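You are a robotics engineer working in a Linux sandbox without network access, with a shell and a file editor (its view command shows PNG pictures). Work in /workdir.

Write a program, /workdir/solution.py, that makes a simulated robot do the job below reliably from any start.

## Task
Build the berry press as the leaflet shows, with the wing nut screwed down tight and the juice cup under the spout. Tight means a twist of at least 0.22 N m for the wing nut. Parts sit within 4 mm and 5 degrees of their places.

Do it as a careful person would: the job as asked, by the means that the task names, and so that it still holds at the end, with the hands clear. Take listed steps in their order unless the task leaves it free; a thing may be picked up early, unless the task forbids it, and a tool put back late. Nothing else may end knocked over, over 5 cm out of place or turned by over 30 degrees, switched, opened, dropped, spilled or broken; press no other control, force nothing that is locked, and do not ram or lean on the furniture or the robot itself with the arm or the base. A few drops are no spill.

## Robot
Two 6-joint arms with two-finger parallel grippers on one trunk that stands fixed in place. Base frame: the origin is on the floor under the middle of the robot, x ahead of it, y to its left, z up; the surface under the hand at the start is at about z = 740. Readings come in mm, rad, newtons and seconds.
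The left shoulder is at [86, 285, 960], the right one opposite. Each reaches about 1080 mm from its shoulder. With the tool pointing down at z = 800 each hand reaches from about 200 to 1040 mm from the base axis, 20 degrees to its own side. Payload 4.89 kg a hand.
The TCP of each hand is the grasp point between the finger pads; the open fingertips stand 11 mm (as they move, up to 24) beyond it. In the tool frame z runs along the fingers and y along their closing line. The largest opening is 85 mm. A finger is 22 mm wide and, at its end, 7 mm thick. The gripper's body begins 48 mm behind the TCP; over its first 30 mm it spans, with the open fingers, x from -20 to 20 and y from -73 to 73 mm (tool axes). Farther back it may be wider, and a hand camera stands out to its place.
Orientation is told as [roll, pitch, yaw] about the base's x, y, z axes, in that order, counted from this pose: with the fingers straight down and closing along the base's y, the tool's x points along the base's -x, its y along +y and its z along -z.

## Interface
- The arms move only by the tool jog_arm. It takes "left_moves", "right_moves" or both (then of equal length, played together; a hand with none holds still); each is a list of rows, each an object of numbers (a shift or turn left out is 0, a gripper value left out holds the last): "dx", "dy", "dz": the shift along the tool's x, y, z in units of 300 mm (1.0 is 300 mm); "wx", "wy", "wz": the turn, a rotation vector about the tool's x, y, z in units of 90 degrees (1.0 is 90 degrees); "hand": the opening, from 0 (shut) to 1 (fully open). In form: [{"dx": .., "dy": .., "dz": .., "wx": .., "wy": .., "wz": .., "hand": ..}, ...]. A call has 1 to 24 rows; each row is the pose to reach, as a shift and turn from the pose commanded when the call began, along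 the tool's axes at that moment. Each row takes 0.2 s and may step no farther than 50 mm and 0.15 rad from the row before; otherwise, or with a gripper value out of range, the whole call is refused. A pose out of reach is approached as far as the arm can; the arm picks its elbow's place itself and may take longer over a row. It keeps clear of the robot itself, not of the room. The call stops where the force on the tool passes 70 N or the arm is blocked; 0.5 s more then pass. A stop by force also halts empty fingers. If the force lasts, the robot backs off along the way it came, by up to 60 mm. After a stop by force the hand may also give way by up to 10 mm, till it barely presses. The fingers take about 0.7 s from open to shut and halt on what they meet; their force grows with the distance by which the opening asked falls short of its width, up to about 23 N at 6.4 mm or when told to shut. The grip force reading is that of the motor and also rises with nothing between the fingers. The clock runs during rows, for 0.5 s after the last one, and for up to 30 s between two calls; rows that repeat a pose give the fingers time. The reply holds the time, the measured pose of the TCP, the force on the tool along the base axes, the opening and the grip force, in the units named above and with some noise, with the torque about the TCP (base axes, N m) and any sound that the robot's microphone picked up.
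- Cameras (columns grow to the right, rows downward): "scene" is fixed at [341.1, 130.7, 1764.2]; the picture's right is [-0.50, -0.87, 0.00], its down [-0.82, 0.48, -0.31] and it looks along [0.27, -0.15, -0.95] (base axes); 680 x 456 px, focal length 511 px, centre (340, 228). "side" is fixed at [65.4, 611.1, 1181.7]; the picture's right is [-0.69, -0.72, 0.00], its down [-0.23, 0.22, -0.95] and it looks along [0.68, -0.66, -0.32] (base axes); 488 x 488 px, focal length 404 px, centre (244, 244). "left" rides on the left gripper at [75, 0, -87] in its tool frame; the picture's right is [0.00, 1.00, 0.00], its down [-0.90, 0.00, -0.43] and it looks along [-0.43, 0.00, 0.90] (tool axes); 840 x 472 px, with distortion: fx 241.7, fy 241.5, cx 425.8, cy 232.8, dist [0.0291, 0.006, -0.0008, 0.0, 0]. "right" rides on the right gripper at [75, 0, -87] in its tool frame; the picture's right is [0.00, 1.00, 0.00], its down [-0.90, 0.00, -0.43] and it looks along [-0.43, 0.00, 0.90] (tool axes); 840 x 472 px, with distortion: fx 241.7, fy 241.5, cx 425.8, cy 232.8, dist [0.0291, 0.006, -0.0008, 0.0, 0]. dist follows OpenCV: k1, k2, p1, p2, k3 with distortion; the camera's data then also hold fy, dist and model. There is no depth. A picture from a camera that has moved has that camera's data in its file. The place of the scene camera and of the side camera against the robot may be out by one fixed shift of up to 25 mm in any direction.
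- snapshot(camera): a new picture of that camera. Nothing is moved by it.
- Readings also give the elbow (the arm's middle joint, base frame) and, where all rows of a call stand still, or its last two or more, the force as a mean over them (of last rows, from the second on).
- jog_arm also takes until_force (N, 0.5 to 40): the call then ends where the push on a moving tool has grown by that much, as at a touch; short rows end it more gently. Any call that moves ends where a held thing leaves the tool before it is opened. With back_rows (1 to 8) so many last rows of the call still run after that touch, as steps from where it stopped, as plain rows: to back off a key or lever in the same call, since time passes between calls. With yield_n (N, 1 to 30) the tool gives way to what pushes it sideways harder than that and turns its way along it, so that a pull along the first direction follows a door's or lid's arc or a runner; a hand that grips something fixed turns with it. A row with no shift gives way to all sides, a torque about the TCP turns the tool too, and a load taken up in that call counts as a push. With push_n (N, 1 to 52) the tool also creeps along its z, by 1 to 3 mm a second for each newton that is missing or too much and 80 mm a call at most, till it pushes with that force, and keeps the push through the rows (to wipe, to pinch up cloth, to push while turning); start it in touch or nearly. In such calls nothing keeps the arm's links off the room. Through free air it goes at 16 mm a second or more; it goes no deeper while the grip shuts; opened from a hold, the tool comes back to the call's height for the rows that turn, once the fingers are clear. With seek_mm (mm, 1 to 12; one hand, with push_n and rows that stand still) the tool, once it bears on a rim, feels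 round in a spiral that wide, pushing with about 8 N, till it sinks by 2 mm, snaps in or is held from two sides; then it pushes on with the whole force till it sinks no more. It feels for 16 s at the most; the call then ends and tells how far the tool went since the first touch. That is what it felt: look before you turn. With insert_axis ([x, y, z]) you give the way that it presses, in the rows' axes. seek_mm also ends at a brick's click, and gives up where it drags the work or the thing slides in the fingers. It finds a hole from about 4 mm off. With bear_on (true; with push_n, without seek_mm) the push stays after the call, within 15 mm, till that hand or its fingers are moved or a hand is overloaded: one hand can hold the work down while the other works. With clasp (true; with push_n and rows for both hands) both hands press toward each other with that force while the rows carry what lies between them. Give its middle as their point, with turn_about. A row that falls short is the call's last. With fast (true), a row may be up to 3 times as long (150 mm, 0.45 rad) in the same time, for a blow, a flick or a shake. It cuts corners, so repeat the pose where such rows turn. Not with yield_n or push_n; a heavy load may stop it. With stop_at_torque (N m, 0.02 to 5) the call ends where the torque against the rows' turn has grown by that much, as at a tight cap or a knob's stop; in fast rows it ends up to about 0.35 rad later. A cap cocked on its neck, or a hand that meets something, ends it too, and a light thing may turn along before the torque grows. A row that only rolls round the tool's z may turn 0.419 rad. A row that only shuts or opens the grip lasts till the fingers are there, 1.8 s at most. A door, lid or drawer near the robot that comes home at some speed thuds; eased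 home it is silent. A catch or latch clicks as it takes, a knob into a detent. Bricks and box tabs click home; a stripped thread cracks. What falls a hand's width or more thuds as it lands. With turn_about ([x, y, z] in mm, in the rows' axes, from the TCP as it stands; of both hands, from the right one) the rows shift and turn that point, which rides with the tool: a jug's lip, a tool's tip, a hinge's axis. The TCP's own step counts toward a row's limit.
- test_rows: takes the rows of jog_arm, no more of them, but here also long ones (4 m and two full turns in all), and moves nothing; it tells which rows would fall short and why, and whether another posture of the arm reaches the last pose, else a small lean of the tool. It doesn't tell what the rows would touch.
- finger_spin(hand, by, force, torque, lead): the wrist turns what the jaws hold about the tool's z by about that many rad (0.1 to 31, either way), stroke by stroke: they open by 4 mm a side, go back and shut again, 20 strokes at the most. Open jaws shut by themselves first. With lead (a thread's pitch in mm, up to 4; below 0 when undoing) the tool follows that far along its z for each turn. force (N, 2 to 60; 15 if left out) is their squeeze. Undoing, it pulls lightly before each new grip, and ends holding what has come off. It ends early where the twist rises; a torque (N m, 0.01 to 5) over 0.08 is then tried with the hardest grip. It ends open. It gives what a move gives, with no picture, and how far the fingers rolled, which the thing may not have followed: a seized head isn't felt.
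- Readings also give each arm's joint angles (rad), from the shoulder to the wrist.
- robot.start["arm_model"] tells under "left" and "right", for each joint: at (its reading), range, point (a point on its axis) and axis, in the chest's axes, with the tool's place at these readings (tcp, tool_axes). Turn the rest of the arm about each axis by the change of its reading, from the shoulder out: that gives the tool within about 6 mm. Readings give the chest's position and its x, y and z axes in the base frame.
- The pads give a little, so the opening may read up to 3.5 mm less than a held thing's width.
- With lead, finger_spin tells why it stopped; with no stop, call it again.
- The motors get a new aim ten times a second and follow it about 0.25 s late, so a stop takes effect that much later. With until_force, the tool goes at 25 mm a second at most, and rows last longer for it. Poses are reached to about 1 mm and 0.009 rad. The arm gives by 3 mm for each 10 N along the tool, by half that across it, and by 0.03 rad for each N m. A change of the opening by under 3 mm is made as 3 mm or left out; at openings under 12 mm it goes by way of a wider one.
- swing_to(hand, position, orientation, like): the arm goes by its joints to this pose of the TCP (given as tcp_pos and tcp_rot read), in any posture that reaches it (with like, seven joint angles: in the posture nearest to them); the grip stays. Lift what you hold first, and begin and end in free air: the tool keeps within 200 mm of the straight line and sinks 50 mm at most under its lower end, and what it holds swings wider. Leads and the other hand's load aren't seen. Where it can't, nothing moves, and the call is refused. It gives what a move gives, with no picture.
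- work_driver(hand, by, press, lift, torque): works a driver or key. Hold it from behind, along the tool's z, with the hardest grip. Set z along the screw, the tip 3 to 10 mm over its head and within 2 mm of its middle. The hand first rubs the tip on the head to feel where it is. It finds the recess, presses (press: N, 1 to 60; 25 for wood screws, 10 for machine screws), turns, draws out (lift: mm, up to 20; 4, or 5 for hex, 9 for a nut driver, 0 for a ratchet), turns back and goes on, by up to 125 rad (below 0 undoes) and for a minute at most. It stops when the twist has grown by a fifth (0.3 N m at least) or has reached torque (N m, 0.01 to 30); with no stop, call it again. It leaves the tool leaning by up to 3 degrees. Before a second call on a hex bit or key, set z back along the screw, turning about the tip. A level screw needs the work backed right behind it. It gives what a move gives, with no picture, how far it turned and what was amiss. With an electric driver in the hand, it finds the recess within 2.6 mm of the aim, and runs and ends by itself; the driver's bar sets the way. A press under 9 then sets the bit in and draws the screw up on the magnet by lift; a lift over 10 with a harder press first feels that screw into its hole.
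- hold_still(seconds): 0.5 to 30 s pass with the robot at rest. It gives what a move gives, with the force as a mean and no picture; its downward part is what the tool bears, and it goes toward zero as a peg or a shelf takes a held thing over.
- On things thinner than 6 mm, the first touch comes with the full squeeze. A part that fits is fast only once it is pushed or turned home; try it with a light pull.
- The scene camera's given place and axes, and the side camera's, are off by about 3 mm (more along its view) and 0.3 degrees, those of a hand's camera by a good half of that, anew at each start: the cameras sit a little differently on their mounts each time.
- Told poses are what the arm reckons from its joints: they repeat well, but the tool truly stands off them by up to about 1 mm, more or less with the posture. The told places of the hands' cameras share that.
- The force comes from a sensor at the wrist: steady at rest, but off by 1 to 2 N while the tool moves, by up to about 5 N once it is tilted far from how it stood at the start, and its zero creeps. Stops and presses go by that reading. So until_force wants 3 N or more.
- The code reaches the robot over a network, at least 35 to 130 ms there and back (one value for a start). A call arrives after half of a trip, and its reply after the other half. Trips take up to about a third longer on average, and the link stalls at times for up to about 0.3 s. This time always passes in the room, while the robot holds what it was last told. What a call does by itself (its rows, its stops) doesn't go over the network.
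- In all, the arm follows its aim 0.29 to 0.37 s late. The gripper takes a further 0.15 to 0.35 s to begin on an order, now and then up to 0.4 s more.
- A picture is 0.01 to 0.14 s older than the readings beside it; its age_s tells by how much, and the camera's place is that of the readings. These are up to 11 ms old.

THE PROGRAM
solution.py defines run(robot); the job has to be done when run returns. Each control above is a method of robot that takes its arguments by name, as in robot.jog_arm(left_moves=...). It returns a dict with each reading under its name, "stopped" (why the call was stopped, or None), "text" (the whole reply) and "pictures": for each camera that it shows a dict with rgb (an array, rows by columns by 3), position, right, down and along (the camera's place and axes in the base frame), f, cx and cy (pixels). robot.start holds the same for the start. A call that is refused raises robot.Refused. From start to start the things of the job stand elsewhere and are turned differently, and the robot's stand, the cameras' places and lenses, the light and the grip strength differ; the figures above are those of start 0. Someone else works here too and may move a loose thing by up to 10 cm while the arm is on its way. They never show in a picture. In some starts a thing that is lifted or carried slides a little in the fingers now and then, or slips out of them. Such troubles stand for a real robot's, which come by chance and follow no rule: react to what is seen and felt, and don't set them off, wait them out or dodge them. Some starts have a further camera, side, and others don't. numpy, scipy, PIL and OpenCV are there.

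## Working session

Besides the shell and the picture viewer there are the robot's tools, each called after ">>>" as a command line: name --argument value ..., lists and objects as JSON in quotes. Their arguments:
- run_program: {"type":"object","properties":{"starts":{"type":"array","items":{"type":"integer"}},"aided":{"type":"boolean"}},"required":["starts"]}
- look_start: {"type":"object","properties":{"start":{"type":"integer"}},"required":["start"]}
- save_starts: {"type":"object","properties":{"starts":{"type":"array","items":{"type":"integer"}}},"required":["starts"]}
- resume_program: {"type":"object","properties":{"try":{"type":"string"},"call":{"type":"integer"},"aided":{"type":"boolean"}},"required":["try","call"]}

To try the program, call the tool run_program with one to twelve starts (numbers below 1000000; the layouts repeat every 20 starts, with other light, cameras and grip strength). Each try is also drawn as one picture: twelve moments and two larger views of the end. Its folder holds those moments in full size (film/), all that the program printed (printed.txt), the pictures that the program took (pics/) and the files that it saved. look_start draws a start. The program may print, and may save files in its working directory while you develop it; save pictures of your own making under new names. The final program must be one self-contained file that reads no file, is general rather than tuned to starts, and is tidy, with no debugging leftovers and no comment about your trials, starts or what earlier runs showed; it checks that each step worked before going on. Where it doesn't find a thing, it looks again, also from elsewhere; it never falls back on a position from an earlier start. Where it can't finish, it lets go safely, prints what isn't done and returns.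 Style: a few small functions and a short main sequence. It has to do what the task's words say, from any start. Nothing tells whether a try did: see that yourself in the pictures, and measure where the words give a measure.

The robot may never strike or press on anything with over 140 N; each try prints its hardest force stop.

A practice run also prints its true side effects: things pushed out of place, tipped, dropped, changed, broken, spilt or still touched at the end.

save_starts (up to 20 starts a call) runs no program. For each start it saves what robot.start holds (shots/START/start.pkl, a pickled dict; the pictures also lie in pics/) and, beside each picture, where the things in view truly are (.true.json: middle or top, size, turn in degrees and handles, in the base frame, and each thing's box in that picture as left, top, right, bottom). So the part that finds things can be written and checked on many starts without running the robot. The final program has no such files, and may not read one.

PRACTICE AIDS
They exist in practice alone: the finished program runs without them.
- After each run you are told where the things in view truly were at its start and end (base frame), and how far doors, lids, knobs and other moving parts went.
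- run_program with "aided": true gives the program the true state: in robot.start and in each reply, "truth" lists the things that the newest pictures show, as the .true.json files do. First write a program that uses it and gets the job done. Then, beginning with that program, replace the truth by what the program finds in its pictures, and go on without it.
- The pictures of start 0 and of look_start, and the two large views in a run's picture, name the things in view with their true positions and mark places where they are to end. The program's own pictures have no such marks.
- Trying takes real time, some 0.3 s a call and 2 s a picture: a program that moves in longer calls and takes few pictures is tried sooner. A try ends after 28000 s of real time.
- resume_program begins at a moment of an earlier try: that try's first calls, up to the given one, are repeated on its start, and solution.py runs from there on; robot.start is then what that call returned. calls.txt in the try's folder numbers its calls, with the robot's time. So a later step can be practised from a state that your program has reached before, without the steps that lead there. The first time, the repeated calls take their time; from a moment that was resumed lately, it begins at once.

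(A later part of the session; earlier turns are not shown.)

>>> run_program --starts '[112,113,114,115,116,117,118,119,120,121,122,123]'

```text
start 112: the program ran to its end; ended at 969 s after 552 calls; force stops 0; side effects: none; picture: runs/028_start112/film.png
truly, at the start (base frame, mm): press base middle [860.0, 70.0, 858.0], turned -77.0 degrees; stave middle [782.0, 409.0, 807.0], turned -89.0 degrees; stave middle [783.0, 364.0, 807.0], turned -89.0 degrees; stave middle [784.0, 319.0, 807.0], turned -89.0 degrees; stave middle [786.0, 274.0, 807.0], turned -89.0 degrees; stave middle [857.0, 411.0, 807.0], turned -89.0 degrees; stave middle [858.0, 366.0, 807.0], turned -89.0 degrees; stave middle [859.0, 321.0, 807.0], turned -89.0 degrees; stave middle [861.0, 276.0, 807.0], turned -89.0 degrees; stave middle [932.0, 413.0, 807.0], turned -89.0 degrees; stave middle [933.0, 368.0, 807.0], turned -89.0 degrees; stave middle [934.0, 323.0, 807.0], turned -89.0 degrees; stave middle [935.0, 278.0, 807.0], turned -89.0 degrees; hoop middle [934.0, -180.0, 761.0], turned -90.0 degrees; pressing board middle [797.0, -162.0, 769.0], turned -90.0 degrees; spacer block middle [977.0, -302.0, 766.0], turned -90.0 degrees
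truly, at the end (base frame, mm): press base middle [859.0, 71.0, 858.0], turned -77.0 degrees; stave middle [889.0, 67.0, 857.0], turned -47.0 degrees; stave middle [797.0, 95.0, 857.0], turned -167.0 degrees; stave middle [892.0, 145.0, 857.0], turned -137.0 degrees; stave middle [838.0, 162.0, 857.0], turned -77.0 degrees; stave middle [834.0, 54.0, 857.0], turned -107.0 degrees; stave middle [904.0, 91.0, 857.0], turned -17.0 degrees; stave middle [797.0, 124.0, 857.0], turned -17.0 degrees; stave middle [867.0, 161.0, 857.0], turned -107.0 degrees; stave middle [863.0, 53.0, 857.0], turned -77.0 degrees; stave middle [810.0, 69.0, 857.0], turned -137.0 degrees; stave middle [905.0, 120.0, 857.0], turned -167.0 degrees; stave middle [813.0, 149.0, 857.0], turned -47.0 degrees; hoop middle [851.0, 109.0, 905.0], turned -72.0 degrees; pressing board middle [850.0, 109.0, 841.0], turned -70.0 degrees; spacer block middle [850.0, 109.0, 928.0], turned -56.0 degrees
68 Trouble: the pressing board is no longer where it was seen
969 The press is built.
sim 969.2 real 2216

start 113: the program ran to its end; ended at 946 s after 526 calls; force stops 0; side effects: none; picture: runs/028_start113/film.png
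truly, at the start (base frame, mm): press base middle [741.0, 32.0, 858.0], turned -82.0 degrees; stave middle [687.0, 358.0, 807.0], turned -90.0 degrees; stave middle [687.0, 312.0, 807.0], turned -90.0 degrees; stave middle [687.0, 268.0, 807.0], turned -90.0 degrees; stave middle [687.0, 223.0, 807.0], turned -90.0 degrees; stave middle [762.0, 358.0, 807.0], turned -90.0 degrees; stave middle [762.0, 312.0, 807.0], turned -90.0 degrees; stave middle [762.0, 268.0, 807.0], turned -90.0 degrees; stave middle [762.0, 223.0, 807.0], turned -90.0 degrees; stave middle [837.0, 358.0, 807.0], turned -90.0 degrees; stave middle [837.0, 312.0, 807.0], turned -90.0 degrees; stave middle [837.0, 268.0, 807.0], turned -90.0 degrees; stave middle [837.0, 223.0, 807.0], turned -90.0 degrees; hoop middle [834.0, -230.0, 761.0], turned -90.0 degrees; pressing board middle [697.0, -212.0, 769.0], turned -90.0 degrees; spacer block middle [903.0, -386.0, 766.0], turned 57.0 degrees
truly, at the end (base frame, mm): press base middle [741.0, 32.0, 858.0], turned -82.0 degrees; stave middle [769.0, 25.0, 857.0], turned -52.0 degrees; stave middle [681.0, 62.0, 857.0], turned -172.0 degrees; stave middle [780.0, 103.0, 857.0], turned -143.0 degrees; stave middle [728.0, 124.0, 857.0], turned -82.0 degrees; stave middle [714.0, 17.0, 857.0], turned -112.0 degrees; stave middle [788.0, 48.0, 857.0], turned -22.0 degrees; stave middle [684.0, 90.0, 857.0], turned -23.0 degrees; stave middle [756.0, 121.0, 857.0], turned -111.0 degrees; stave middle [743.0, 13.0, 857.0], turned -82.0 degrees; stave middle [691.0, 34.0, 857.0], turned -141.0 degrees; stave middle [791.0, 76.0, 857.0], turned -173.0 degrees; stave middle [701.0, 113.0, 857.0], turned -52.0 degrees; hoop middle [737.0, 68.0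, 906.0], turned -70.0 degrees; pressing board middle [736.0, 68.0, 841.0], turned -69.0 degrees; spacer block middle [735.0, 68.0, 928.0], turned 94.0 degrees
946 The press is built.
sim 945.9 real 2125

start 114: the program ran to its end; ended at 1090 s after 584 calls; force stops 0; side effects: none; picture: runs/028_start114/film.png
truly, at the start (base frame, mm): press base middle [639.0, 53.0, 858.0], turned -89.0 degrees; stave middle [587.0, 408.0, 807.0], turned -90.0 degrees; stave middle [587.0, 362.0, 807.0], turned -90.0 degrees; stave middle [587.0, 317.0, 807.0], turned -90.0 degrees; stave middle [587.0, 272.0, 807.0], turned -90.0 degrees; stave middle [662.0, 408.0, 807.0], turned -90.0 degrees; stave middle [662.0, 362.0, 807.0], turned -90.0 degrees; stave middle [662.0, 317.0, 807.0], turned -90.0 degrees; stave middle [662.0, 272.0, 807.0], turned -90.0 degrees; stave middle [737.0, 408.0, 807.0], turned -90.0 degrees; stave middle [737.0, 362.0, 807.0], turned -90.0 degrees; stave middle [737.0, 317.0, 807.0], turned -90.0 degrees; stave middle [737.0, 272.0, 807.0], turned -90.0 degrees; hoop middle [758.0, -172.0, 761.0], turned 85.0 degrees; pressing board middle [597.0, -162.0, 769.0], turned -90.0 degrees; spacer block middle [806.0, -330.0, 766.0], turned -179.0 degrees
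truly, at the end (base frame, mm): press base middle [639.0, 53.0, 858.0], turned -89.0 degrees; stave middle [667.0, 43.0, 857.0], turned -59.0 degrees; stave middle [582.0, 90.0, 857.0], turned -179.0 degrees; stave middle [686.0, 120.0, 857.0], turned -149.0 degrees; stave middle [637.0, 146.0, 857.0], turned -89.0 degrees; stave middle [611.0, 41.0, 857.0], turned -119.0 degrees; stave middle [687.0, 64.0, 857.0], turned -29.0 degrees; stave middle [590.0, 118.0, 857.0], turned -30.0 degrees; stave middle [665.0, 139.0, 857.0], turned -118.0 degrees; stave middle [639.0, 34.0, 857.0], turned -89.0 degrees; stave middle [590.0, 62.0, 857.0], turned -149.0 degrees; stave middle [694.0, 92.0, 857.0], turned -179.0 degrees; stave middle [610.0, 138.0, 857.0], turned -58.0 degrees; hoop middle [638.0, 89.0, 906.0], turned 110.0 degrees; pressing board middle [639.0, 90.0, 841.0], turned -79.0 degrees; spacer block middle [638.0, 90.0, 928.0], turned -139.0 degrees
320 Trouble: the part slipped out of the fingers
613 Trouble: the part slipped out of the fingers
1090 The press is built.
sim 1090.0 real 2484

start 115: the program ran to its end; ended at 1387 s after 690 calls; force stops 0; side effects: none; picture: runs/028_start115/film.png
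truly, at the start (base frame, mm): press base middle [827.0, 145.0, 858.0], turned -92.0 degrees; stave middle [737.0, 458.0, 807.0], turned -90.0 degrees; stave middle [737.0, 413.0, 807.0], turned -90.0 degrees; stave middle [737.0, 368.0, 807.0], turned -90.0 degrees; stave middle [737.0, 323.0, 807.0], turned -90.0 degrees; stave middle [812.0, 458.0, 807.0], turned -90.0 degrees; stave middle [812.0, 413.0, 807.0], turned -90.0 degrees; stave middle [812.0, 368.0, 807.0], turned -90.0 degrees; stave middle [812.0, 323.0, 807.0], turned -90.0 degrees; stave middle [887.0, 458.0, 807.0], turned -90.0 degrees; stave middle [887.0, 413.0, 807.0], turned -90.0 degrees; stave middle [887.0, 368.0, 807.0], turned -90.0 degrees; stave middle [887.0, 323.0, 807.0], turned -90.0 degrees; hoop middle [889.0, -141.0, 761.0], turned -90.0 degrees; pressing board middle [747.0, -112.0, 769.0], turned -90.0 degrees; spacer block middle [695.0, -312.0, 760.0], turned 131.0 degrees
truly, at the end (base frame, mm): press base middle [827.0, 145.0, 858.0], turned -92.0 degrees; stave middle [854.0, 133.0, 857.0], turned -62.0 degrees; stave middle [772.0, 184.0, 857.0], turned -2.0 degrees; stave middle [877.0, 209.0, 857.0], turned -152.0 degrees; stave middle [829.0, 238.0, 857.0], turned -92.0 degrees; stave middle [798.0, 134.0, 857.0], turned -122.0 degrees; stave middle [875.0, 153.0, 857.0], turned -32.0 degrees; stave middle [780.0, 211.0, 857.0], turned -31.0 degrees; stave middle [857.0, 230.0, 857.0], turned -121.0 degrees; stave middle [826.0, 126.0, 857.0], turned -92.0 degrees; stave middle [779.0, 156.0, 857.0], turned -152.0 degrees; stave middle [883.0, 181.0, 857.0], turned -2.0 degrees; stave middle [801.0, 231.0, 857.0], turned -61.0 degrees; hoop middle [729.0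, -141.0, 783.0], turned -99.0 degrees; pressing board middle [828.0, 183.0, 841.0], turned -62.0 degrees; spacer block middle [695.0, -312.0, 760.0], turned 131.0 degrees
78 Trouble: the pressing board is no longer where it was seen
513 Trouble: the hoop is no longer where it was seen
588 Trouble: the hoop is no longer where it was seen
663 Trouble: the hoop is no longer where it was seen
732 Trouble: the hoop is no longer where it was seen
917 Trouble: no hoop is in sight
1100 Trouble: no hoop is in sight
1166 Trouble: the hoop is no longer where it was seen
1366 Trouble: no hoop is in sight
1387 Not done: hoop, spacer 1, spacer 2, spacer 3, washer, wing nut, tightening the nut, juice cup
sim 1387.3 real 2776

start 116: the program ran to its end; ended at 1241 s after 643 calls; force stops 0; side effects: none; picture: runs/028_start116/film.png
truly, at the start (base frame, mm): press base middle [648.0, 128.0, 858.0], turned -87.0 degrees; stave middle [537.0, 458.0, 807.0], turned -90.0 degrees; stave middle [537.0, 413.0, 807.0], turned -90.0 degrees; stave middle [537.0, 368.0, 807.0], turned -90.0 degrees; stave middle [537.0, 323.0, 807.0], turned -90.0 degrees; stave middle [612.0, 458.0, 807.0], turned -90.0 degrees; stave middle [612.0, 413.0, 807.0], turned -90.0 degrees; stave middle [612.0, 368.0, 807.0], turned -90.0 degrees; stave middle [612.0, 323.0, 807.0], turned -90.0 degrees; stave middle [687.0, 458.0, 807.0], turned -90.0 degrees; stave middle [687.0, 413.0, 807.0], turned -90.0 degrees; stave middle [687.0, 368.0, 807.0], turned -90.0 degrees; stave middle [687.0, 323.0, 807.0], turned -90.0 degrees; hoop middle [703.0, -124.0, 761.0], turned 12.0 degrees; pressing board middle [547.0, -112.0, 769.0], turned -90.0 degrees; spacer block middle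 [701.0, -349.0, 754.0], turned -48.0 degrees
truly, at the end (base frame, mm): press base middle [648.0, 128.0, 858.0], turned -87.0 degrees; stave middle [677.0, 119.0, 857.0], turned -57.0 degrees; stave middle [591.0, 163.0, 857.0], turned -176.0 degrees; stave middle [694.0, 196.0, 857.0], turned -147.0 degrees; stave middle [644.0, 221.0, 857.0], turned -87.0 degrees; stave middle [621.0, 116.0, 857.0], turned -118.0 degrees; stave middle [696.0, 140.0, 857.0], turned -27.0 degrees; stave middle [597.0, 191.0, 857.0], turned -27.0 degrees; stave middle [672.0, 215.0, 857.0], turned -118.0 degrees; stave middle [649.0, 109.0, 857.0], turned -87.0 degrees; stave middle [600.0, 135.0, 857.0], turned -147.0 degrees; stave middle [703.0, 168.0, 857.0], turned -177.0 degrees; stave middle [616.0, 212.0, 857.0], turned -57.0 degrees; hoop middle [647.0, 166.0, 905.0], turned 28.0 degrees; pressing board middle [647.0, 165.0, 841.0], turned -75.0 degrees; spacer block middle [648.0, 166.0, 900.0], turned 2.0 degrees
467 Trouble: the part slipped out of the fingers
642 Trouble: the part slipped out of the fingers
991 Trouble: the part slipped out of the fingers
1176 Trouble: the cup had fallen over
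1241 The press is built.
sim 1241.2 real 2678

start 117: the program ran to its end; ended at 939 s after 534 calls; force stops 0; side effects: none; picture: runs/028_start117/film.png
truly, at the start (base frame, mm): press base middle [793.0, 135.0, 858.0], turned -89.0 degrees; stave middle [687.0, 458.0, 807.0], turned -90.0 degrees; stave middle [687.0, 413.0, 807.0], turned -90.0 degrees; stave middle [687.0, 368.0, 807.0], turned -90.0 degrees; stave middle [687.0, 323.0, 807.0], turned -90.0 degrees; stave middle [762.0, 458.0, 807.0], turned -90.0 degrees; stave middle [762.0, 413.0, 807.0], turned -90.0 degrees; stave middle [762.0, 368.0, 807.0], turned -90.0 degrees; stave middle [762.0, 323.0, 807.0], turned -90.0 degrees; stave middle [837.0, 458.0, 807.0], turned -90.0 degrees; stave middle [837.0, 413.0, 807.0], turned -90.0 degrees; stave middle [837.0, 368.0, 807.0], turned -90.0 degrees; stave middle [837.0, 323.0, 807.0], turned -90.0 degrees; hoop middle [862.0, -130.0, 761.0], turned 87.0 degrees; pressing board middle [706.0, -114.0, 769.0], turned -91.0 degrees; spacer block middle [907.0, -287.0, 766.0], turned 147.0 degrees
truly, at the end (base frame, mm): press base middle [794.0, 135.0, 858.0], turned -89.0 degrees; stave middle [822.0, 125.0, 857.0], turned -59.0 degrees; stave middle [737.0, 172.0, 857.0], turned -179.0 degrees; stave middle [841.0, 202.0, 857.0], turned -148.0 degrees; stave middle [792.0, 229.0, 857.0], turned -89.0 degrees; stave middle [766.0, 124.0, 857.0], turned -119.0 degrees; stave middle [842.0, 146.0, 857.0], turned -29.0 degrees; stave middle [744.0, 200.0, 857.0], turned -29.0 degrees; stave middle [819.0, 222.0, 857.0], turned -119.0 degrees; stave middle [794.0, 117.0, 857.0], turned -89.0 degrees;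 stave middle [745.0, 144.0, 857.0], turned -149.0 degrees; stave middle [849.0, 174.0, 857.0], turned -179.0 degrees; stave middle [764.0, 220.0, 857.0], turned -59.0 degrees; hoop middle [793.0, 174.0, 905.0], turned 109.0 degrees; pressing board middle [794.0, 173.0, 841.0], turned -84.0 degrees; spacer block middle [793.0, 173.0, 872.0], turned 175.0 degrees
939 The press is built.
sim 938.9 real 2115

start 118: the program ran to its end; ended at 973 s after 545 calls; force stops 0; side effects: none; picture: runs/028_start118/film.png
truly, at the start (base frame, mm): press base middle [671.0, 194.0, 858.0], turned -87.0 degrees; stave middle [587.0, 508.0, 807.0], turned -90.0 degrees; stave middle [587.0, 463.0, 807.0], turned -90.0 degrees; stave middle [587.0, 418.0, 807.0], turned -90.0 degrees; stave middle [587.0, 373.0, 807.0], turned -90.0 degrees; stave middle [662.0, 508.0, 807.0], turned -90.0 degrees; stave middle [662.0, 463.0, 807.0], turned -90.0 degrees; stave middle [662.0, 418.0, 807.0], turned -90.0 degrees; stave middle [662.0, 373.0, 807.0], turned -90.0 degrees; stave middle [737.0, 508.0, 807.0], turned -90.0 degrees; stave middle [737.0, 463.0, 807.0], turned -90.0 degrees; stave middle [737.0, 418.0, 807.0], turned -90.0 degrees; stave middle [737.0, 373.0, 807.0], turned -90.0 degrees; hoop middle [734.0, -80.0, 761.0], turned -90.0 degrees; pressing board middle [597.0, -62.0, 769.0], turned -90.0 degrees; spacer block middle [800.0, -191.0, 766.0], turned -156.0 degrees
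truly, at the end (base frame, mm): press base middle [671.0, 194.0, 858.0], turned -87.0 degrees; stave middle [699.0, 185.0, 857.0], turned -57.0 degrees; stave middle [613.0, 229.0, 857.0], turned -176.0 degrees; stave middle [716.0, 262.0, 857.0], turned -147.0 degrees; stave middle [667.0, 287.0, 857.0], turned -87.0 degrees; stave middle [644.0, 182.0, 857.0], turned -116.0 degrees; stave middle [719.0, 206.0, 857.0], turned -27.0 degrees; stave middle [619.0, 257.0, 857.0], turned -26.0 degrees; stave middle [694.0, 281.0, 857.0], turned -116.0 degrees; stave middle [672.0, 176.0, 857.0], turned -87.0 degrees; stave middle [622.0, 201.0, 857.0], turned -147.0 degrees; stave middle [725.0, 234.0, 857.0], turned -177.0 degrees; stave middle [639.0, 278.0, 857.0], turned -57.0 degrees; hoop middle [670.0, 232.0, 906.0], turned -74.0 degrees; pressing board middle [668.0, 231.0, 841.0], turned -73.0 degrees; spacer block middle [669.0, 231.0, 872.0], turned -132.0 degrees
597 Trouble: the part slipped out of the fingers
973 The press is built.
sim 973.1 real 2146

start 119: the program ran to its end; ended at 976 s after 559 calls; force stops 0; side effects: none; picture: runs/028_start119/film.png
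truly, at the start (base frame, mm): press base middle [812.0, 158.0, 858.0], turned -92.0 degrees; stave middle [766.0, 508.0, 807.0], turned -90.0 degrees; stave middle [766.0, 463.0, 807.0], turned -90.0 degrees; stave middle [766.0, 418.0, 807.0], turned -90.0 degrees; stave middle [766.0, 373.0, 807.0], turned -90.0 degrees; stave middle [841.0, 509.0, 807.0], turned -90.0 degrees; stave middle [841.0, 464.0, 807.0], turned -90.0 degrees; stave middle [841.0, 419.0, 807.0], turned -90.0 degrees; stave middle [841.0, 374.0, 807.0], turned -90.0 degrees; stave middle [916.0, 509.0, 807.0], turned -90.0 degrees; stave middle [916.0, 464.0, 807.0], turned -90.0 degrees; stave middle [916.0, 419.0, 807.0], turned -90.0 degrees; stave middle [916.0, 374.0, 807.0], turned -90.0 degrees; hoop middle [884.0, -80.0, 761.0], turned -90.0 degrees; pressing board middle [747.0, -62.0, 769.0], turned -90.0 degrees; spacer block middle [761.0, -283.0, 754.0], turned -96.0 degrees
truly, at the end (base frame, mm): press base middle [812.0, 158.0, 858.0], turned -92.0 degrees; stave middle [839.0, 146.0, 857.0], turned -63.0 degrees; stave middle [757.0, 198.0, 857.0], turned -3.0 degrees; stave middle [863.0, 222.0, 857.0], turned -153.0 degrees; stave middle [816.0, 252.0, 857.0], turned -92.0 degrees; stave middle [783.0, 148.0, 857.0], turned -122.0 degrees; stave middle [860.0, 166.0, 857.0], turned -32.0 degrees; stave middle [766.0, 226.0, 857.0], turned -32.0 degrees; stave middle [843.0, 243.0, 857.0], turned -124.0 degrees; stave middle [811.0, 139.0, 857.0], turned -92.0 degrees; stave middle [764.0, 170.0, 857.0], turned -152.0 degrees; stave middle [869.0, 193.0, 857.0], turned -3.0 degrees; stave middle [787.0, 245.0, 857.0], turned -62.0 degrees; hoop middle [813.0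, 196.0, 905.0], turned -80.0 degrees; pressing board middle [812.0, 196.0, 841.0], turned -80.0 degrees; spacer block middle [813.0, 196.0, 900.0], turned -107.0 degrees
530 Trouble: the part slipped out of the fingers
920 Trouble: the part slipped out of the fingers
920 Trouble: the press is not where it was
976 The press is built.
sim 976.4 real 2329

start 120: the program ran to its end; ended at 914 s after 511 calls; force stops 0; side effects: none; picture: runs/028_start120/film.png
truly, at the start (base frame, mm): press base middle [729.0, 88.0, 858.0], turned -89.0 degrees; stave middle [637.0, 408.0, 807.0], turned -90.0 degrees; stave middle [637.0, 362.0, 807.0], turned -90.0 degrees; stave middle [637.0, 317.0, 807.0], turned -90.0 degrees; stave middle [637.0, 272.0, 807.0], turned -90.0 degrees; stave middle [712.0, 408.0, 807.0], turned -90.0 degrees; stave middle [712.0, 362.0, 807.0], turned -90.0 degrees; stave middle [712.0, 317.0, 807.0], turned -90.0 degrees; stave middle [712.0, 272.0, 807.0], turned -90.0 degrees; stave middle [787.0, 408.0, 807.0], turned -90.0 degrees; stave middle [787.0, 362.0, 807.0], turned -90.0 degrees; stave middle [787.0, 317.0, 807.0], turned -90.0 degrees; stave middle [787.0, 272.0, 807.0], turned -90.0 degrees; hoop middle [784.0, -180.0, 761.0], turned -90.0 degrees; pressing board middle [647.0, -162.0, 769.0], turned -90.0 degrees; spacer block middle [599.0, -284.0, 766.0], turned -165.0 degrees
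truly, at the end (base frame, mm): press base middle [729.0, 88.0, 858.0], turned -89.0 degrees; stave middle [757.0, 78.0, 857.0], turned -59.0 degrees; stave middle [672.0, 125.0, 857.0], turned -179.0 degrees; stave middle [777.0, 154.0, 857.0], turned -150.0 degrees; stave middle [728.0, 181.0, 857.0], turned -89.0 degrees; stave middle [701.0, 77.0, 857.0], turned -119.0 degrees; stave middle [777.0, 98.0, 857.0], turned -29.0 degrees; stave middle [680.0, 152.0, 857.0], turned -29.0 degrees; stave middle [756.0, 174.0, 857.0], turned -119.0 degrees; stave middle [729.0, 69.0, 857.0], turned -89.0 degrees; stave middle [681.0, 97.0, 857.0], turned -149.0 degrees; stave middle [785.0, 126.0, 857.0], turned -179.0 degrees; stave middle [700.0, 173.0, 857.0], turned -59.0 degrees; hoop middle [729.0, 125.0, 905.0], turned -66.0 degrees; pressing board middle [728.0, 125.0, 841.0], turned -80.0 degrees; spacer block middle [730.0, 125.0, 900.0], turned -140.0 degrees
914 The press is built.
sim 913.9 real 2041

start 121: the program ran to its end; ended at 1316 s after 703 calls; force stops 0; side effects: none; picture: runs/028_start121/film.png
truly, at the start (base frame, mm): press base middle [845.0, 226.0, 858.0], turned -100.0 degrees; stave middle [737.0, 558.0, 807.0], turned -90.0 degrees; stave middle [737.0, 513.0, 807.0], turned -90.0 degrees; stave middle [737.0, 468.0, 807.0], turned -90.0 degrees; stave middle [737.0, 423.0, 807.0], turned -90.0 degrees; stave middle [812.0, 558.0, 807.0], turned -90.0 degrees; stave middle [812.0, 513.0, 807.0], turned -90.0 degrees; stave middle [812.0, 468.0, 807.0], turned -90.0 degrees; stave middle [812.0, 423.0, 807.0], turned -90.0 degrees; stave middle [887.0, 558.0, 807.0], turned -90.0 degrees; stave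 middle [887.0, 513.0, 807.0], turned -90.0 degrees; stave middle [887.0, 468.0, 807.0], turned -90.0 degrees; stave middle [887.0, 423.0, 807.0], turned -90.0 degrees; hoop middle [884.0, -30.0, 761.0], turned -90.0 degrees; pressing board middle [747.0, -12.0, 769.0], turned -90.0 degrees; spacer block middle [920.0, -242.0, 754.0], turned 144.0 degrees
truly, at the end (base frame, mm): press base middle [845.0, 226.0, 858.0], turned -100.0 degrees; stave middle [871.0, 210.0, 857.0], turned -70.0 degrees; stave middle [797.0, 272.0, 857.0], turned -10.0 degrees; stave middle [905.0, 282.0, 857.0], turned -160.0 degrees; stave middle [861.0, 318.0, 857.0], turned -100.0 degrees; stave middle [816.0, 220.0, 857.0], turned -130.0 degrees; stave middle [895.0, 227.0, 857.0], turned -40.0 degrees; stave middle [809.0, 298.0, 857.0], turned -40.0 degrees; stave middle [888.0, 306.0, 857.0], turned -130.0 degrees; stave middle [842.0, 207.0, 857.0], turned -101.0 degrees; stave middle [799.0, 244.0, 857.0], turned -160.0 degrees; stave middle [907.0, 253.0, 857.0], turned -10.0 degrees; stave middle [833.0, 315.0, 857.0], turned -70.0 degrees; hoop middle [853.0, 263.0, 905.0], turned -28.0 degrees; pressing board middle [852.0, 262.0, 841.0], turned -72.0 degrees; spacer block middle [853.0, 262.0, 900.0], turned 148.0 degrees
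370 Trouble: the stave does not go in
736 Trouble: the spacer is no longer where it was seen
1316 The press is built.
sim 1316.0 real 2933

start 122: the program ran to its end; ended at 995 s after 558 calls; force stops 0; side effects: none; picture: runs/028_start122/film.png
truly, at the start (base frame, mm): press base middle [775.0, 77.0, 858.0], turned -80.0 degrees; stave middle [701.0, 408.0, 807.0], turned -90.0 degrees; stave middle [701.0, 363.0, 807.0], turned -90.0 degrees; stave middle [701.0, 318.0, 807.0], turned -90.0 degrees; stave middle [702.0, 273.0, 807.0], turned -90.0 degrees; stave middle [776.0, 408.0, 807.0], turned -90.0 degrees; stave middle [776.0, 363.0, 807.0], turned -90.0 degrees; stave middle [776.0, 318.0, 807.0], turned -90.0 degrees; stave middle [777.0, 273.0, 807.0], turned -90.0 degrees; stave middle [851.0, 408.0, 807.0], turned -90.0 degrees; stave middle [851.0, 363.0, 807.0], turned -90.0 degrees; stave middle [851.0, 318.0, 807.0], turned -90.0 degrees; stave middle [852.0, 273.0, 807.0], turned -90.0 degrees; hoop middle [834.0, -180.0, 761.0], turned -90.0 degrees; pressing board middle [697.0, -162.0, 769.0], turned -90.0 degrees; spacer block middle [810.0, -369.0, 754.0], turned 110.0 degrees
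truly, at the end (base frame, mm): press base middle [775.0, 77.0, 858.0], turned -80.0 degrees; stave middle [804.0, 71.0, 857.0], turned -50.0 degrees; stave middle [713.0, 104.0, 857.0], turned -170.0 degrees; stave middle [811.0, 150.0, 857.0], turned -140.0 degrees; stave middle [759.0, 169.0, 857.0], turned -80.0 degrees; stave middle [749.0, 61.0, 857.0], turned -111.0 degrees; stave middle [821.0, 94.0, 857.0], turned -20.0 degrees; stave middle [716.0, 133.0, 857.0], turned -19.0 degrees; stave middle [787.0, 166.0, 857.0], turned -111.0 degrees; stave middle [778.0, 59.0, 857.0], turned -80.0 degrees; stave middle [725.0, 78.0, 857.0], turned -140.0 degrees; stave middle [823.0, 123.0, 857.0], turned -170.0 degrees; stave middle [733.0, 157.0, 857.0], turned -50.0 degrees; hoop middle [768.0, 114.0, 905.0], turned -68.0 degrees; pressing board middle [768.0, 114.0, 841.0], turned -68.0 degrees; spacer block middle [768.0, 114.0, 872.0], turned -144.0 degrees
457 Trouble: the hoop is no longer where it was seen
711 Trouble: the part slipped out of the fingers
995 The press is built.
sim 995.0 real 2345

start 123: the program ran to its end; ended at 2037 s after 973 calls; force stops 0; side effects: none; picture: runs/028_start123/film.png
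truly, at the start (base frame, mm): press base middle [620.0, 89.0, 858.0], turned -90.0 degrees; stave middle [537.0, 408.0, 807.0], turned -90.0 degrees; stave middle [537.0, 362.0, 807.0], turned -90.0 degrees; stave middle [537.0, 317.0, 807.0], turned -90.0 degrees; stave middle [537.0, 272.0, 807.0], turned -90.0 degrees; stave middle [612.0, 408.0, 807.0], turned -90.0 degrees; stave middle [612.0, 362.0, 807.0], turned -90.0 degrees; stave middle [612.0, 317.0, 807.0], turned -90.0 degrees; stave middle [612.0, 272.0, 807.0], turned -90.0 degrees; stave middle [687.0, 408.0, 807.0], turned -90.0 degrees; stave middle [687.0, 362.0, 807.0], turned -90.0 degrees; stave middle [687.0, 317.0, 807.0], turned -90.0 degrees; stave middle [687.0, 272.0, 807.0], turned -90.0 degrees; hoop middle [697.0, -180.0, 761.0], turned -74.0 degrees; pressing board middle [547.0, -162.0, 769.0], turned -90.0 degrees; spacer block middle [742.0, -326.0, 766.0], turned -70.0 degrees
truly, at the end (base frame, mm): press base middle [620.0, 89.0, 858.0], turned -90.0 degrees; stave middle [647.0, 79.0, 857.0], turned -60.0 degrees; stave middle [564.0, 127.0, 857.0], turned 0.0 degrees; stave middle [668.0, 155.0, 857.0], turned -150.0 degrees; stave middle [620.0, 183.0, 857.0], turned -90.0 degrees; stave middle [592.0, 79.0, 857.0], turned -120.0 degrees; stave middle [668.0, 99.0, 857.0], turned -30.0 degrees; stave middle [571.0, 155.0, 857.0], turned -30.0 degrees; stave middle [647.0, 175.0, 857.0], turned -120.0 degrees; stave middle [619.0, 71.0, 857.0], turned -90.0 degrees; stave middle [571.0, 99.0, 857.0], turned -151.0 degrees; stave middle [675.0, 127.0, 857.0], turned 0.0 degrees; stave middle [591.0, 175.0, 857.0], turned -61.0 degrees; hoop middle [619.0, 129.0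, 906.0], turned -45.0 degrees; pressing board middle [529.0, -213.0, 769.0], turned -89.0 degrees; spacer block middle [619.0, 127.0, 838.0], turned -16.0 degrees
66 Trouble: the pressing board is no longer where it was seen
729 Trouble: the right arm did not get where it was sent: None
906 Trouble: no spacer is in sight
1087 Trouble: no spacer is in sight
1264 Trouble: no spacer is in sight
1462 Trouble: the fingers met something beside the fallen spacer
1649 Trouble: no spacer is in sight
1833 Trouble: no spacer is in sight
2017 Trouble: no spacer is in sight
2037 Not done: spacer 3, washer, wing nut, tightening the nut, juice cup
sim 2036.7 real 3883
```

```bash
cd /workdir; sed -n 1,45p runs/028_start123/notes.txt | cut -c1-260 | grep -v "press_" ; echo; sed -n 1,60p runs/028_start115/notes.txt | cut -c1-260 | grep -v "press_" | head -32;  grep -B3 -m2 "hoop is no longer" runs/028_start115/notes.txt | cut -c1-260
```

```text
   0    0.0 > achieve   
  31   51.1   mounts [-1.5 1.5 0.1 y0.006 t-0.005,0.003] [0.8 0.8 -0.9 y0.002 t-0.006,0.002] [618.0 127.7 740.0 y-1.572 t0.000,0.000]
  31   51.1 ======== True
  31   51.1 > achieve    pressing board 84
  35   57.0   parts v35 pres[546.2 -160.1 752.0 y-0.000 t0.000,0.000] 1.04 hoop[696.2 -178.2 752.0 y0.000 t0.000,0.000] 0.91 wing[465.7 -157.3 752.0 y1.565 t0.000,0.000] 0.99 wash[570.3 -287.2 740.0 y-0.029 t0.000,0.000] 0.95 spac[750.4 -326.2 740.0 y0.000 t0.
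  39   62.4   parts v39 pres[545.6 -160.4 752.0 y0.000 t0.000,0.000] 1.03 hoop[696.2 -178.8 752.0 y0.000 t0.000,0.000] 0.94 spac[740.6 -325.3 752.0 y0.000 t0.000,0.000] 0.96 wash[567.1 -288.1 752.0 y-0.000 t0.000,0.000] 0.91 wing[464.0 -157.5 740.0 y1.676 t0.0
  41   65.8   PRINT Trouble: the pressing board is no longer where it was seen
  44   71.1   fit v44 <lambd 0.50 OK [616.3 126.1 821.1 y-0.000 t0.021,-0.021]
  44   71.1 ======== True
  44   71.1 > achieve    6
  47   78.3   fit v47 <lambd 0.80 OK [611.9 340.4 752.0 y-0.004 t0.000,0.000]
  50   83.0   fit v50 <lambd 0.51 OK [611.0 340.0 752.0 y-0.004 t0.000,0.000]
  50   83.0   fit v50 stave_ 0.63 OK [537.8 272.3 752.0 y-0.019 t0.000,0.000]
  53   87.5   take [538.0 272.0 869.7 y-0.021 t0.000,0.004] w 10.0 load [0.3 0.3 -117.7 y0.002 t-0.000,-0.004]
  58   95.6   ! left [620.2, 182.8, 938.3] F [-0.1, 0.5, 0.0] w 10.0 stopped in row 7 (left hand): the force on the tool changed by as much
  61  102.8   release [620.2 183.2 932.8 y0.000 t0.004,0.006]
  63  104.8   fit v63 stave_ 0.97 OK [620.0 182.7 802.0 y-3.142 t0.000,0.000]
  63  104.8 ======== True
  63  104.8 > achieve    5
  66  108.7   fit v66 <lambd 0.63 OK [612.5 340.2 752.0 y-0.003 t0.000,0.000]
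  66  108.7   fit v66 stave_ 0.68 OK [612.9 272.5 752.0 y-0.011 t0.000,0.000]
  69  113.4   take [612.9 272.6 870.6 y-0.009 t0.003,-0.005] w 10.0 load [-0.6 -0.5 -118.6 y-0.002 t-0.003,0.005]
  75  123.4   release [647.8 175.6 933.2 y-0.524 t-0.001,-0.010]
  77  125.4   fit v77 stave_ 0.73 OK [648.4 175.4 802.0 y2.595 t0.000,0.000]
  77  125.4 ======== True
  77  125.4 > achieve    7
  80  129.7   fit v80 <lambd 0.66 OK [612.6 340.5 752.0 y-0.006 t0.000,0.000]
  80  129.7   fit v80 stave_ 0.76 OK [688.5 271.7 752.0 y-0.018 t0.000,0.000]
  83  134.4   take [688.6 271.9 869.8 y-0.019 t0.003,-0.000] w 10.0 load [-0.1 -0.5 -117.8 y0.001 t-0.003,-0.000]
  90  146.5   release [591.9 175.6 933.0 y0.513 t-0.000,-0.004]
  92  148.4   fit v92 stave_ 0.88 OK [591.4 175.3 802.0 y-2.623 t0.000,0.000]
  92  148.4 ======== True
  92  148.4 > achieve    4
  95  152.8   fit v95 <lambd 0.58 OK [611.9 340.2 752.0 y-0.002 t0.000,0.000]
  95  152.8   fit v95 stave_ 0.58 OK [538.2 318.3 752.0 y-0.007 t0.000,0.000]
  98  157.2   take [538.0 318.5 870.2 y-0.005 t0.000,0.002] w 10.0 load [0.4 -0.2 -118.2 y-0.002 t-0.000,-0.002]

   0    0.0 > achieve   
  32   54.7   mounts [0.4 -1.8 0.7 y-0.004 t-0.000,0.003] [1.6 0.7 -1.9 y0.004 t-0.000,-0.002] [826.6 182.3 740.0 y-1.608 t0.000,0.000]
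  32   54.7 ======== True
  32   54.7 > achieve    pressing board 84
  36   60.6   parts v36 pres[747.2 -111.0 752.0 y0.000 t0.000,0.000] 1.03 hoop[888.5 -140.8 752.0 y0.000 t0.000,0.000] 0.88 wing[666.7 -107.7 752.0 y1.560 t0.000,0.000] 0.95 cup[697.5 -217.9 752.0 y-0.001 t0.000,0.000] 0.94 spac[851.4 -252.0 752.0 y0.000 t0.00
  43   75.2   parts v43 pres[748.1 -111.0 752.0 y0.000 t0.000,0.000] 0.96 hoop[890.3 -140.1 752.0 y0.000 t0.000,0.000] 0.93 spac[853.0 -251.7 752.0 y0.000 t0.000,0.000] 0.88 cup[698.3 -218.7 752.0 y0.000 t0.000,0.000] 0.83 wing[667.4 -108.8 752.0 y1.570 t0.000
  45   78.3   PRINT Trouble: the pressing board is no longer where it was seen
  48   83.6   fit v48 <lambd 0.42 NO [826.9 183.7 820.1 y0.000 t0.003,0.001]
  50   86.7   fit v50 <lambd 0.39 NO [827.4 183.0 819.0 y-0.000 t-0.017,0.018]
  52   91.2   fit v52 <lambd 0.46 NO [827.8 185.1 820.2 y-0.000 t-0.016,0.007]
  55   98.4   parts v55 pres[736.8 -139.4 752.0 y0.000 t0.000,0.000] 1.04 hoop[888.7 -141.0 752.0 y0.000 t0.000,0.000] 0.90 wing[666.7 -107.9 752.0 y1.562 t0.000,0.000] 0.93 spac[851.4 -252.2 752.0 y0.000 t0.000,0.000] 0.91 cup[696.3 -216.9 740.0 y-0.010 t0.00
  62  113.6   parts v62 pres[737.8 -139.2 752.0 y-0.000 t0.000,0.000] 0.97 hoop[890.3 -139.9 752.0 y0.000 t0.000,0.000] 0.94 cup[698.4 -218.3 752.0 y0.000 t0.000,0.000] 0.87 spac[853.4 -251.4 752.0 y0.000 t0.000,0.000] 0.86 spac[696.0 -309.6 743.8 y0.000 t0.25
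  64  116.9   again (v62 v64) [737.7 -139.3 752.0 y-0.000 t0.000,0.000] 1.01 
  67  120.9   again (v67) [737.5 -139.4 752.0 y-0.000 t0.000,0.000] 0.98 
  68  123.3   take [737.5 -139.1 792.7 y-0.787 t-0.003,0.000] w 42.4 load [0.2 0.2 -40.7 y0.787 t0.002,0.002]
  73  134.0   fit v73 shape 0.72 OK [827.4 185.0 1006.2 y0.489 t0.002,0.004]
  73  134.0   load [-0.7 0.0 -40.2 y0.787 t0.002,0.008] [827.0 183.8 1006.2 y0.489 t0.002,0.004] 
  76  141.6   fed [828.3 183.4 892.9 y0.489 t0.002,0.004]
  77  143.1   release [828.8 183.3 933.2 y-0.298 t-0.003,-0.003]
  79  145.0   fit v79 <lambd 0.66 OK [828.2 184.3 826.6 y0.489 t-0.011,-0.021]
  79  145.0 ======== True
  79  145.0 > achieve    6
  81  147.7   fit v81 <lambd 0.81 OK [812.8 391.2 752.0 y-0.000 t0.000,0.000]
  84  152.3   fit v84 <lambd 0.60 OK [811.7 391.1 752.0 y-0.000 t0.000,0.000]
  84  152.3   fit v84 stave_ 0.51 OK [736.7 323.1 752.0 y0.010 t0.000,0.000]
  87  157.1   take [736.5 322.8 870.4 y0.016 t-0.004,-0.004] w 10.0 load [-0.3 0.8 -118.4 y-0.006 t0.004,0.004]
  92  165.4   ! left [828.6, 239.6, 938.9] F [-0.2, -0.7, -0.1] w 10.0 stopped in row 7 (left hand): the force on the tool changed by as much
  95  172.5   release [828.7 239.4 932.8 y-0.035 t-0.009,-0.002]
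  97  174.4   fit v97 stave_ 0.97 OK [830.1 239.4 802.0 y3.107 t0.000,0.000]
  97  174.4 ======== True
  97  174.4 > achieve    5
 100  178.2   fit v100 <lambd 0.68 OK [812.3 391.3 752.0 y0.000 t0.000,0.000]
 285  494.2   ! right [737.0, -199.9, 817.0] F [-1.1, 0.5, -0.1] w 13.2 stopped in row 3 (right hand): the force on the tool changed by as muc
 286  495.7   release [736.1 -200.4 817.4 y-0.007 t-0.007,0.000]
 292  509.7   parts v292 spac[852.9 -251.6 752.0 y0.000 t0.000,0.000] 0.86 spac[695.5 -308.8 744.6 y-0.000 t0.246,0.011] 0.76
 294  513.4   PRINT Trouble: the hoop is no longer where it was seen
--
 326  579.1   parts v326 spac[853.4 -251.3 752.0 y0.000 t0.000,0.000] 0.86 spac[695.5 -309.5 743.9 y-0.000 t0.241,0.015] 0.78
 328  582.8   again (v326 v328) [734.0 -149.6 755.4 y-0.004 t-0.234,0.108] 0.45 
 330  587.3   ! left [696.8, -181.8, 812.0] F [0.4, -2.1, 1.3] w 39.2 stopped in row 11 (left hand): the force on the tool changed by as muc
 332  588.4   PRINT Trouble: the hoop is no longer where it was seen
```

View /workdir/runs/028_start115/film.png

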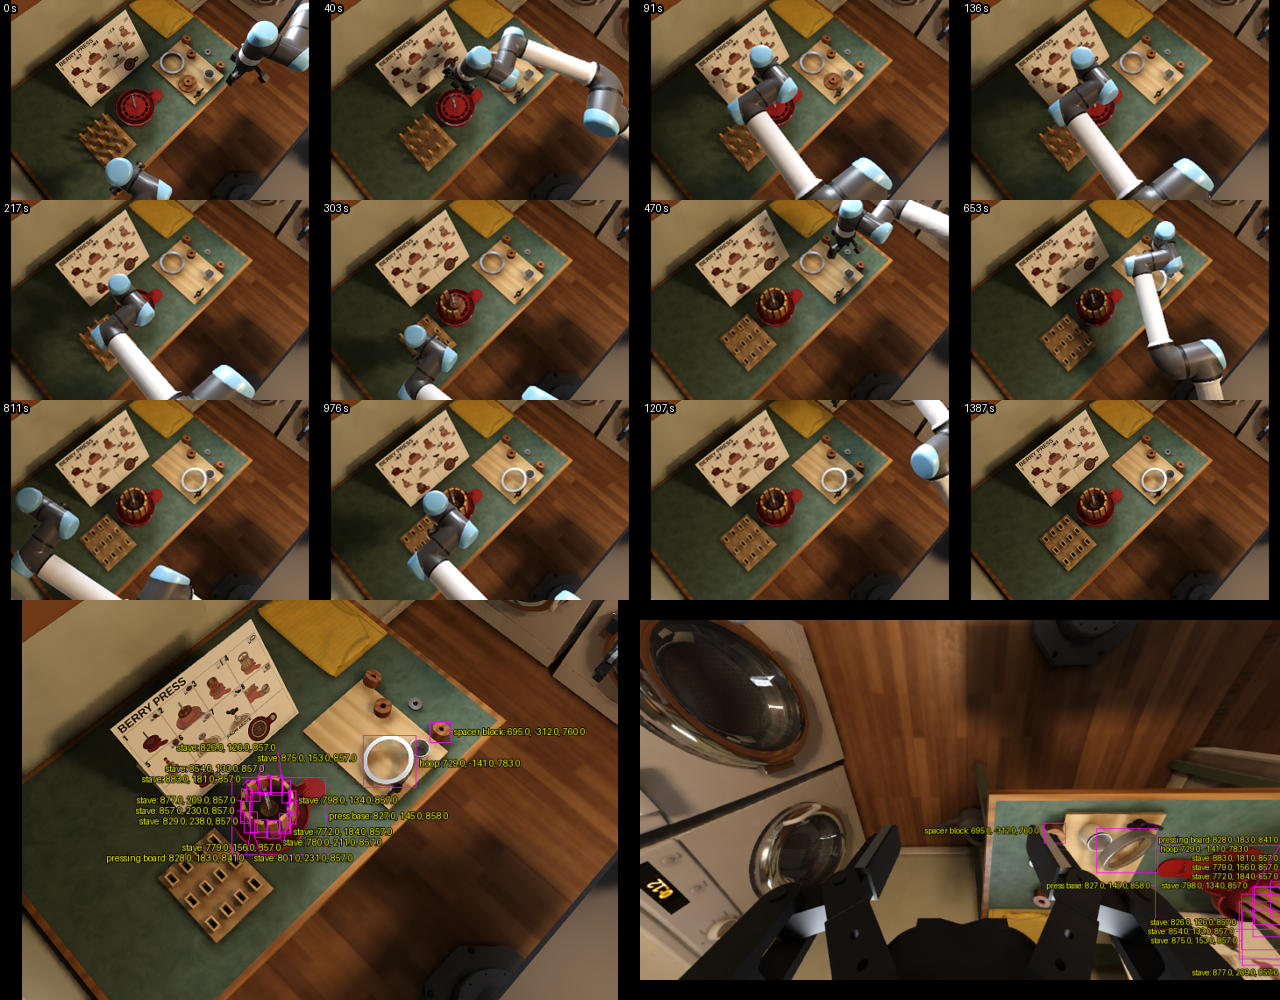

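```bash
cd /workdir; tail -32 runs/028_start119/notes.txt | cut -c1-170 | head -24; echo; grep -B22 "does not go in" runs/028_start121/notes.txt | cut -c1-150 | tail -22; grep -A22 "does not go in" runs/028_start121/notes.txt | cut -c1-150
```

```text
 503  886.3   release [812.6 195.6 980.2 y0.162 t-0.005,-0.001]
 505  888.0   fit v505 press_ 0.90 OK [811.8 195.8 740.0 y-1.616 t0.000,0.000]
 505  888.0   fit v505 shape 0.61 OK [811.4 195.4 955.1 y0.203 t0.008,-0.020]
 505  888.0 ======== True
 505  888.0 > achieve   
 508  895.0   parts v508 cup[883.5 -195.7 740.0 y-0.000 t0.000,0.000] 0.78
 512  901.0   parts v512 cup[876.1 -195.8 752.0 y0.023 t0.000,0.000] 0.95
 514  904.7   again (v512 v514) [876.3 -195.9 752.0 y0.000 t0.000,0.000] 0.73 
 517  908.7   again (v517) [878.0 -195.8 752.0 y0.000 t0.000,0.000] 0.88 
 518  911.1   take [873.4 -196.6 788.0 y0.265 t0.069,-0.270] w 53.3 load [-7.0 0.1 -35.4 y-0.274 t0.004,0.279]
 522  918.0   fit v522 shape 0.80 OK [804.3 20.6 870.5 y0.861 t0.046,-0.021]
 522  918.0   fit v522 press_ 0.82 OK [813.5 193.8 740.0 y-1.621 t0.000,0.000]
 522  918.0   load [-5.9 0.0 -35.3 y-0.271 t0.003,0.228] [804.6 20.4 870.5 y0.861 t0.046,-0.021] 
 523  919.8   ! right [804.8, 31.7, 829.4] F [-0.6, -0.4, -1.1] w 0.0 heard: thud / stopped in row 5 (right hand): the held thing left the tool; the comma
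 523  919.8   PRINT Trouble: the part slipped out of the fingers
 524  919.8   fit v524 press_ 0.36 NO [814.2 194.1 740.0 y-1.621 t0.000,0.000]
 524  919.8   fit v524 press_ 0.00 NO 
 524  919.8   PRINT Trouble: the press is not where it was
 528  926.8   parts v528 cup[806.6 26.1 747.9 y-0.000 t0.242,0.030] 0.84
 533  934.1   parts v533 cup[805.4 18.1 740.0 y0.000 t0.000,0.000] 0.93 spac[1052.3 111.4 746.7 y-0.002 t0.518,-0.027] 0.74
 535  938.3   again (v533 v535) [806.3 26.2 745.3 y0.000 t0.219,-0.010] 0.93 
 538  943.6   again (v538) [806.2 26.3 746.1 y0.000 t0.223,-0.010] 0.83 
 539  945.9   take [804.4 15.6 779.6 y1.007 t0.460,-0.158] w 52.8 load [-6.8 0.3 -35.3 y-1.064 t0.004,0.282]
 543  951.2   fit v543 shape 0.83 OK [805.4 19.3 869.9 y0.077 t0.068,-0.029]

 135  234.2 ======== True
 135  234.2 > achieve    3
 138  239.2   fit v138 <lambd 0.75 OK [811.4 489.3 752.0 y-0.002 t0.000,0.000]
 138  239.2   fit v138 stave_ 0.71 OK [887.3 466.1 752.0 y-0.013 t0.000,0.000]
 141  244.1   take [887.3 466.2 869.9 y-0.017 t-0.002,0.000] w 9.9 load [-0.0 0.2 -117.9 y0.004 t0.002,-0.000]
 145  252.0   fit v145 press_ 0.91 OK [851.0 262.7 740.0 y-1.745 t0.000,0.000]
 148  256.9   ! left [906.3, 252.9, 941.1] F [0.4, -0.6, 0.4] w 9.9 stopped in row 7 (left hand): the force on the tool changed by as much
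 153  266.1   fit v153 press_ 0.90 OK [851.2 263.0 740.0 y-1.744 t0.000,0.000]
 156  271.2   ! left [906.2, 252.7, 941.6] F [1.0, -1.2, 0.6] w 10.5 stopped in row 7 (left hand): the force on the tool changed by as much
 161  280.3   fit v161 press_ 0.88 OK [851.4 263.3 740.0 y-1.744 t0.000,0.000]
 165  286.4   ! left [905.8, 250.7, 942.0] F [0.6, -0.2, -0.3] w 10.5 stopped in row 7 (left hand): the force on the tool changed by as much
 170  295.5   fit v170 press_ 0.89 OK [851.0 263.1 740.0 y-1.743 t0.000,0.000]
 173  300.4   ! left [906.2, 251.7, 941.5] F [0.7, -0.5, -0.6] w 10.5 stopped in row 6 (left hand): the force on the tool changed by as much
 178  309.5   fit v178 press_ 0.85 OK [851.2 262.9 740.0 y-1.741 t0.000,0.000]
 182  315.7   ! left [905.1, 250.4, 941.3] F [2.2, -0.5, -1.6] w 10.8 stopped in row 6 (left hand): the force on the tool changed by as much
 187  324.9   fit v187 press_ 0.85 OK [851.1 262.8 740.0 y-1.736 t0.000,0.000]
 190  329.9   ! left [906.8, 249.6, 941.4] F [1.2, -0.4, -1.3] w 10.5 stopped in row 6 (left hand): the force on the tool changed by as much
 195  339.0   fit v195 press_ 0.84 OK [851.1 262.9 740.0 y-1.736 t0.000,0.000]
 199  345.3   ! left [905.7, 252.4, 940.9] F [1.7, -0.5, -1.9] w 10.5 stopped in row 6 (left hand): the force on the tool changed by as much
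 204  354.4   fit v204 press_ 0.84 OK [851.0 262.8 740.0 y-1.729 t0.000,0.000]
 208  360.6   ! left [905.1, 249.4, 940.9] F [2.2, -0.3, -1.4] w 10.8 stopped in row 6 (left hand): the force on the tool changed by as much
 212  369.7   PRINT Trouble: the stave does not go in
 212  369.7   PRINT Trouble: the stave does not go in
 218  383.1   ! left [886.5, 466.7, 893.9] F [-1.3, 0.0, -0.6] w 9.9 stopped in row 5 (left hand): the force on the tool changed by as much
 219  384.5   release [886.6 466.7 894.0 y-0.017 t-0.002,-0.003]
 222  388.3   fit v222 <lambd 0.75 OK [811.8 489.4 752.0 y-0.001 t0.000,0.000]
 242  413.6   STRAY <886.4 465.1 807.5 az1.73 el88.3 roll172> 0.45 (v224 v226 v228 v230 v232 v234 v236 v238 v240 v242) 
 245  440.2   fit v245 <lambd 0.76 OK [811.7 489.1 752.0 y-0.002 t0.000,0.000]
 245  440.2   fit v245 stave_ 0.78 OK [886.9 466.1 752.0 y-0.008 t0.000,0.000]
 248  445.0   take [887.3 466.2 869.6 y-0.012 t0.003,-0.000] w 9.9 load [-0.4 -0.5 -117.6 y0.004 t-0.003,-0.000]
 252  452.9   fit v252 press_ 0.90 OK [850.9 262.9 740.0 y-1.743 t0.000,0.000]
 254  456.8   ! left [906.3, 254.4, 938.5] F [-0.3, 0.2, -1.6] w 9.9 stopped in row 7 (left hand): the force on the tool changed by as much
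 257  464.2   release [906.9 254.5 933.4 y1.394 t-0.010,-0.000]
 259  466.2   fit v259 press_ 0.92 OK [851.2 262.6 740.0 y-1.747 t0.000,0.000]
 259  466.2   fit v259 stave_ 0.96 OK [906.8 252.6 802.0 y1.392 t0.000,0.000]
 259  466.2 ======== True
 259  466.2 > achieve    9
 262  472.1   fit v262 <lambd 0.72 OK [810.9 488.6 752.0 y0.001 t0.000,0.000]
 262  472.1   fit v262 stave_ 0.64 OK [737.3 511.7 752.0 y-0.007 t0.000,0.000]
 265  477.3   take [737.3 511.8 869.9 y-0.005 t-0.002,0.002] w 9.9 load [0.2 0.2 -117.9 y-0.002 t0.002,-0.002]
 269  485.8   fit v269 press_ 0.88 OK [851.7 261.8 740.0 y-1.747 t0.000,0.000]
 272  491.2   release [796.5 271.1 933.1 y1.395 t0.010,-0.005]
 274  493.1   fit v274 press_ 0.91 OK [851.5 262.2 740.0 y-1.747 t0.000,0.000]
 274  493.1   fit v274 stave_ 0.95 OK [796.5 271.9 802.0 y-1.750 t0.000,0.000]
 274  493.1 ======== True
```

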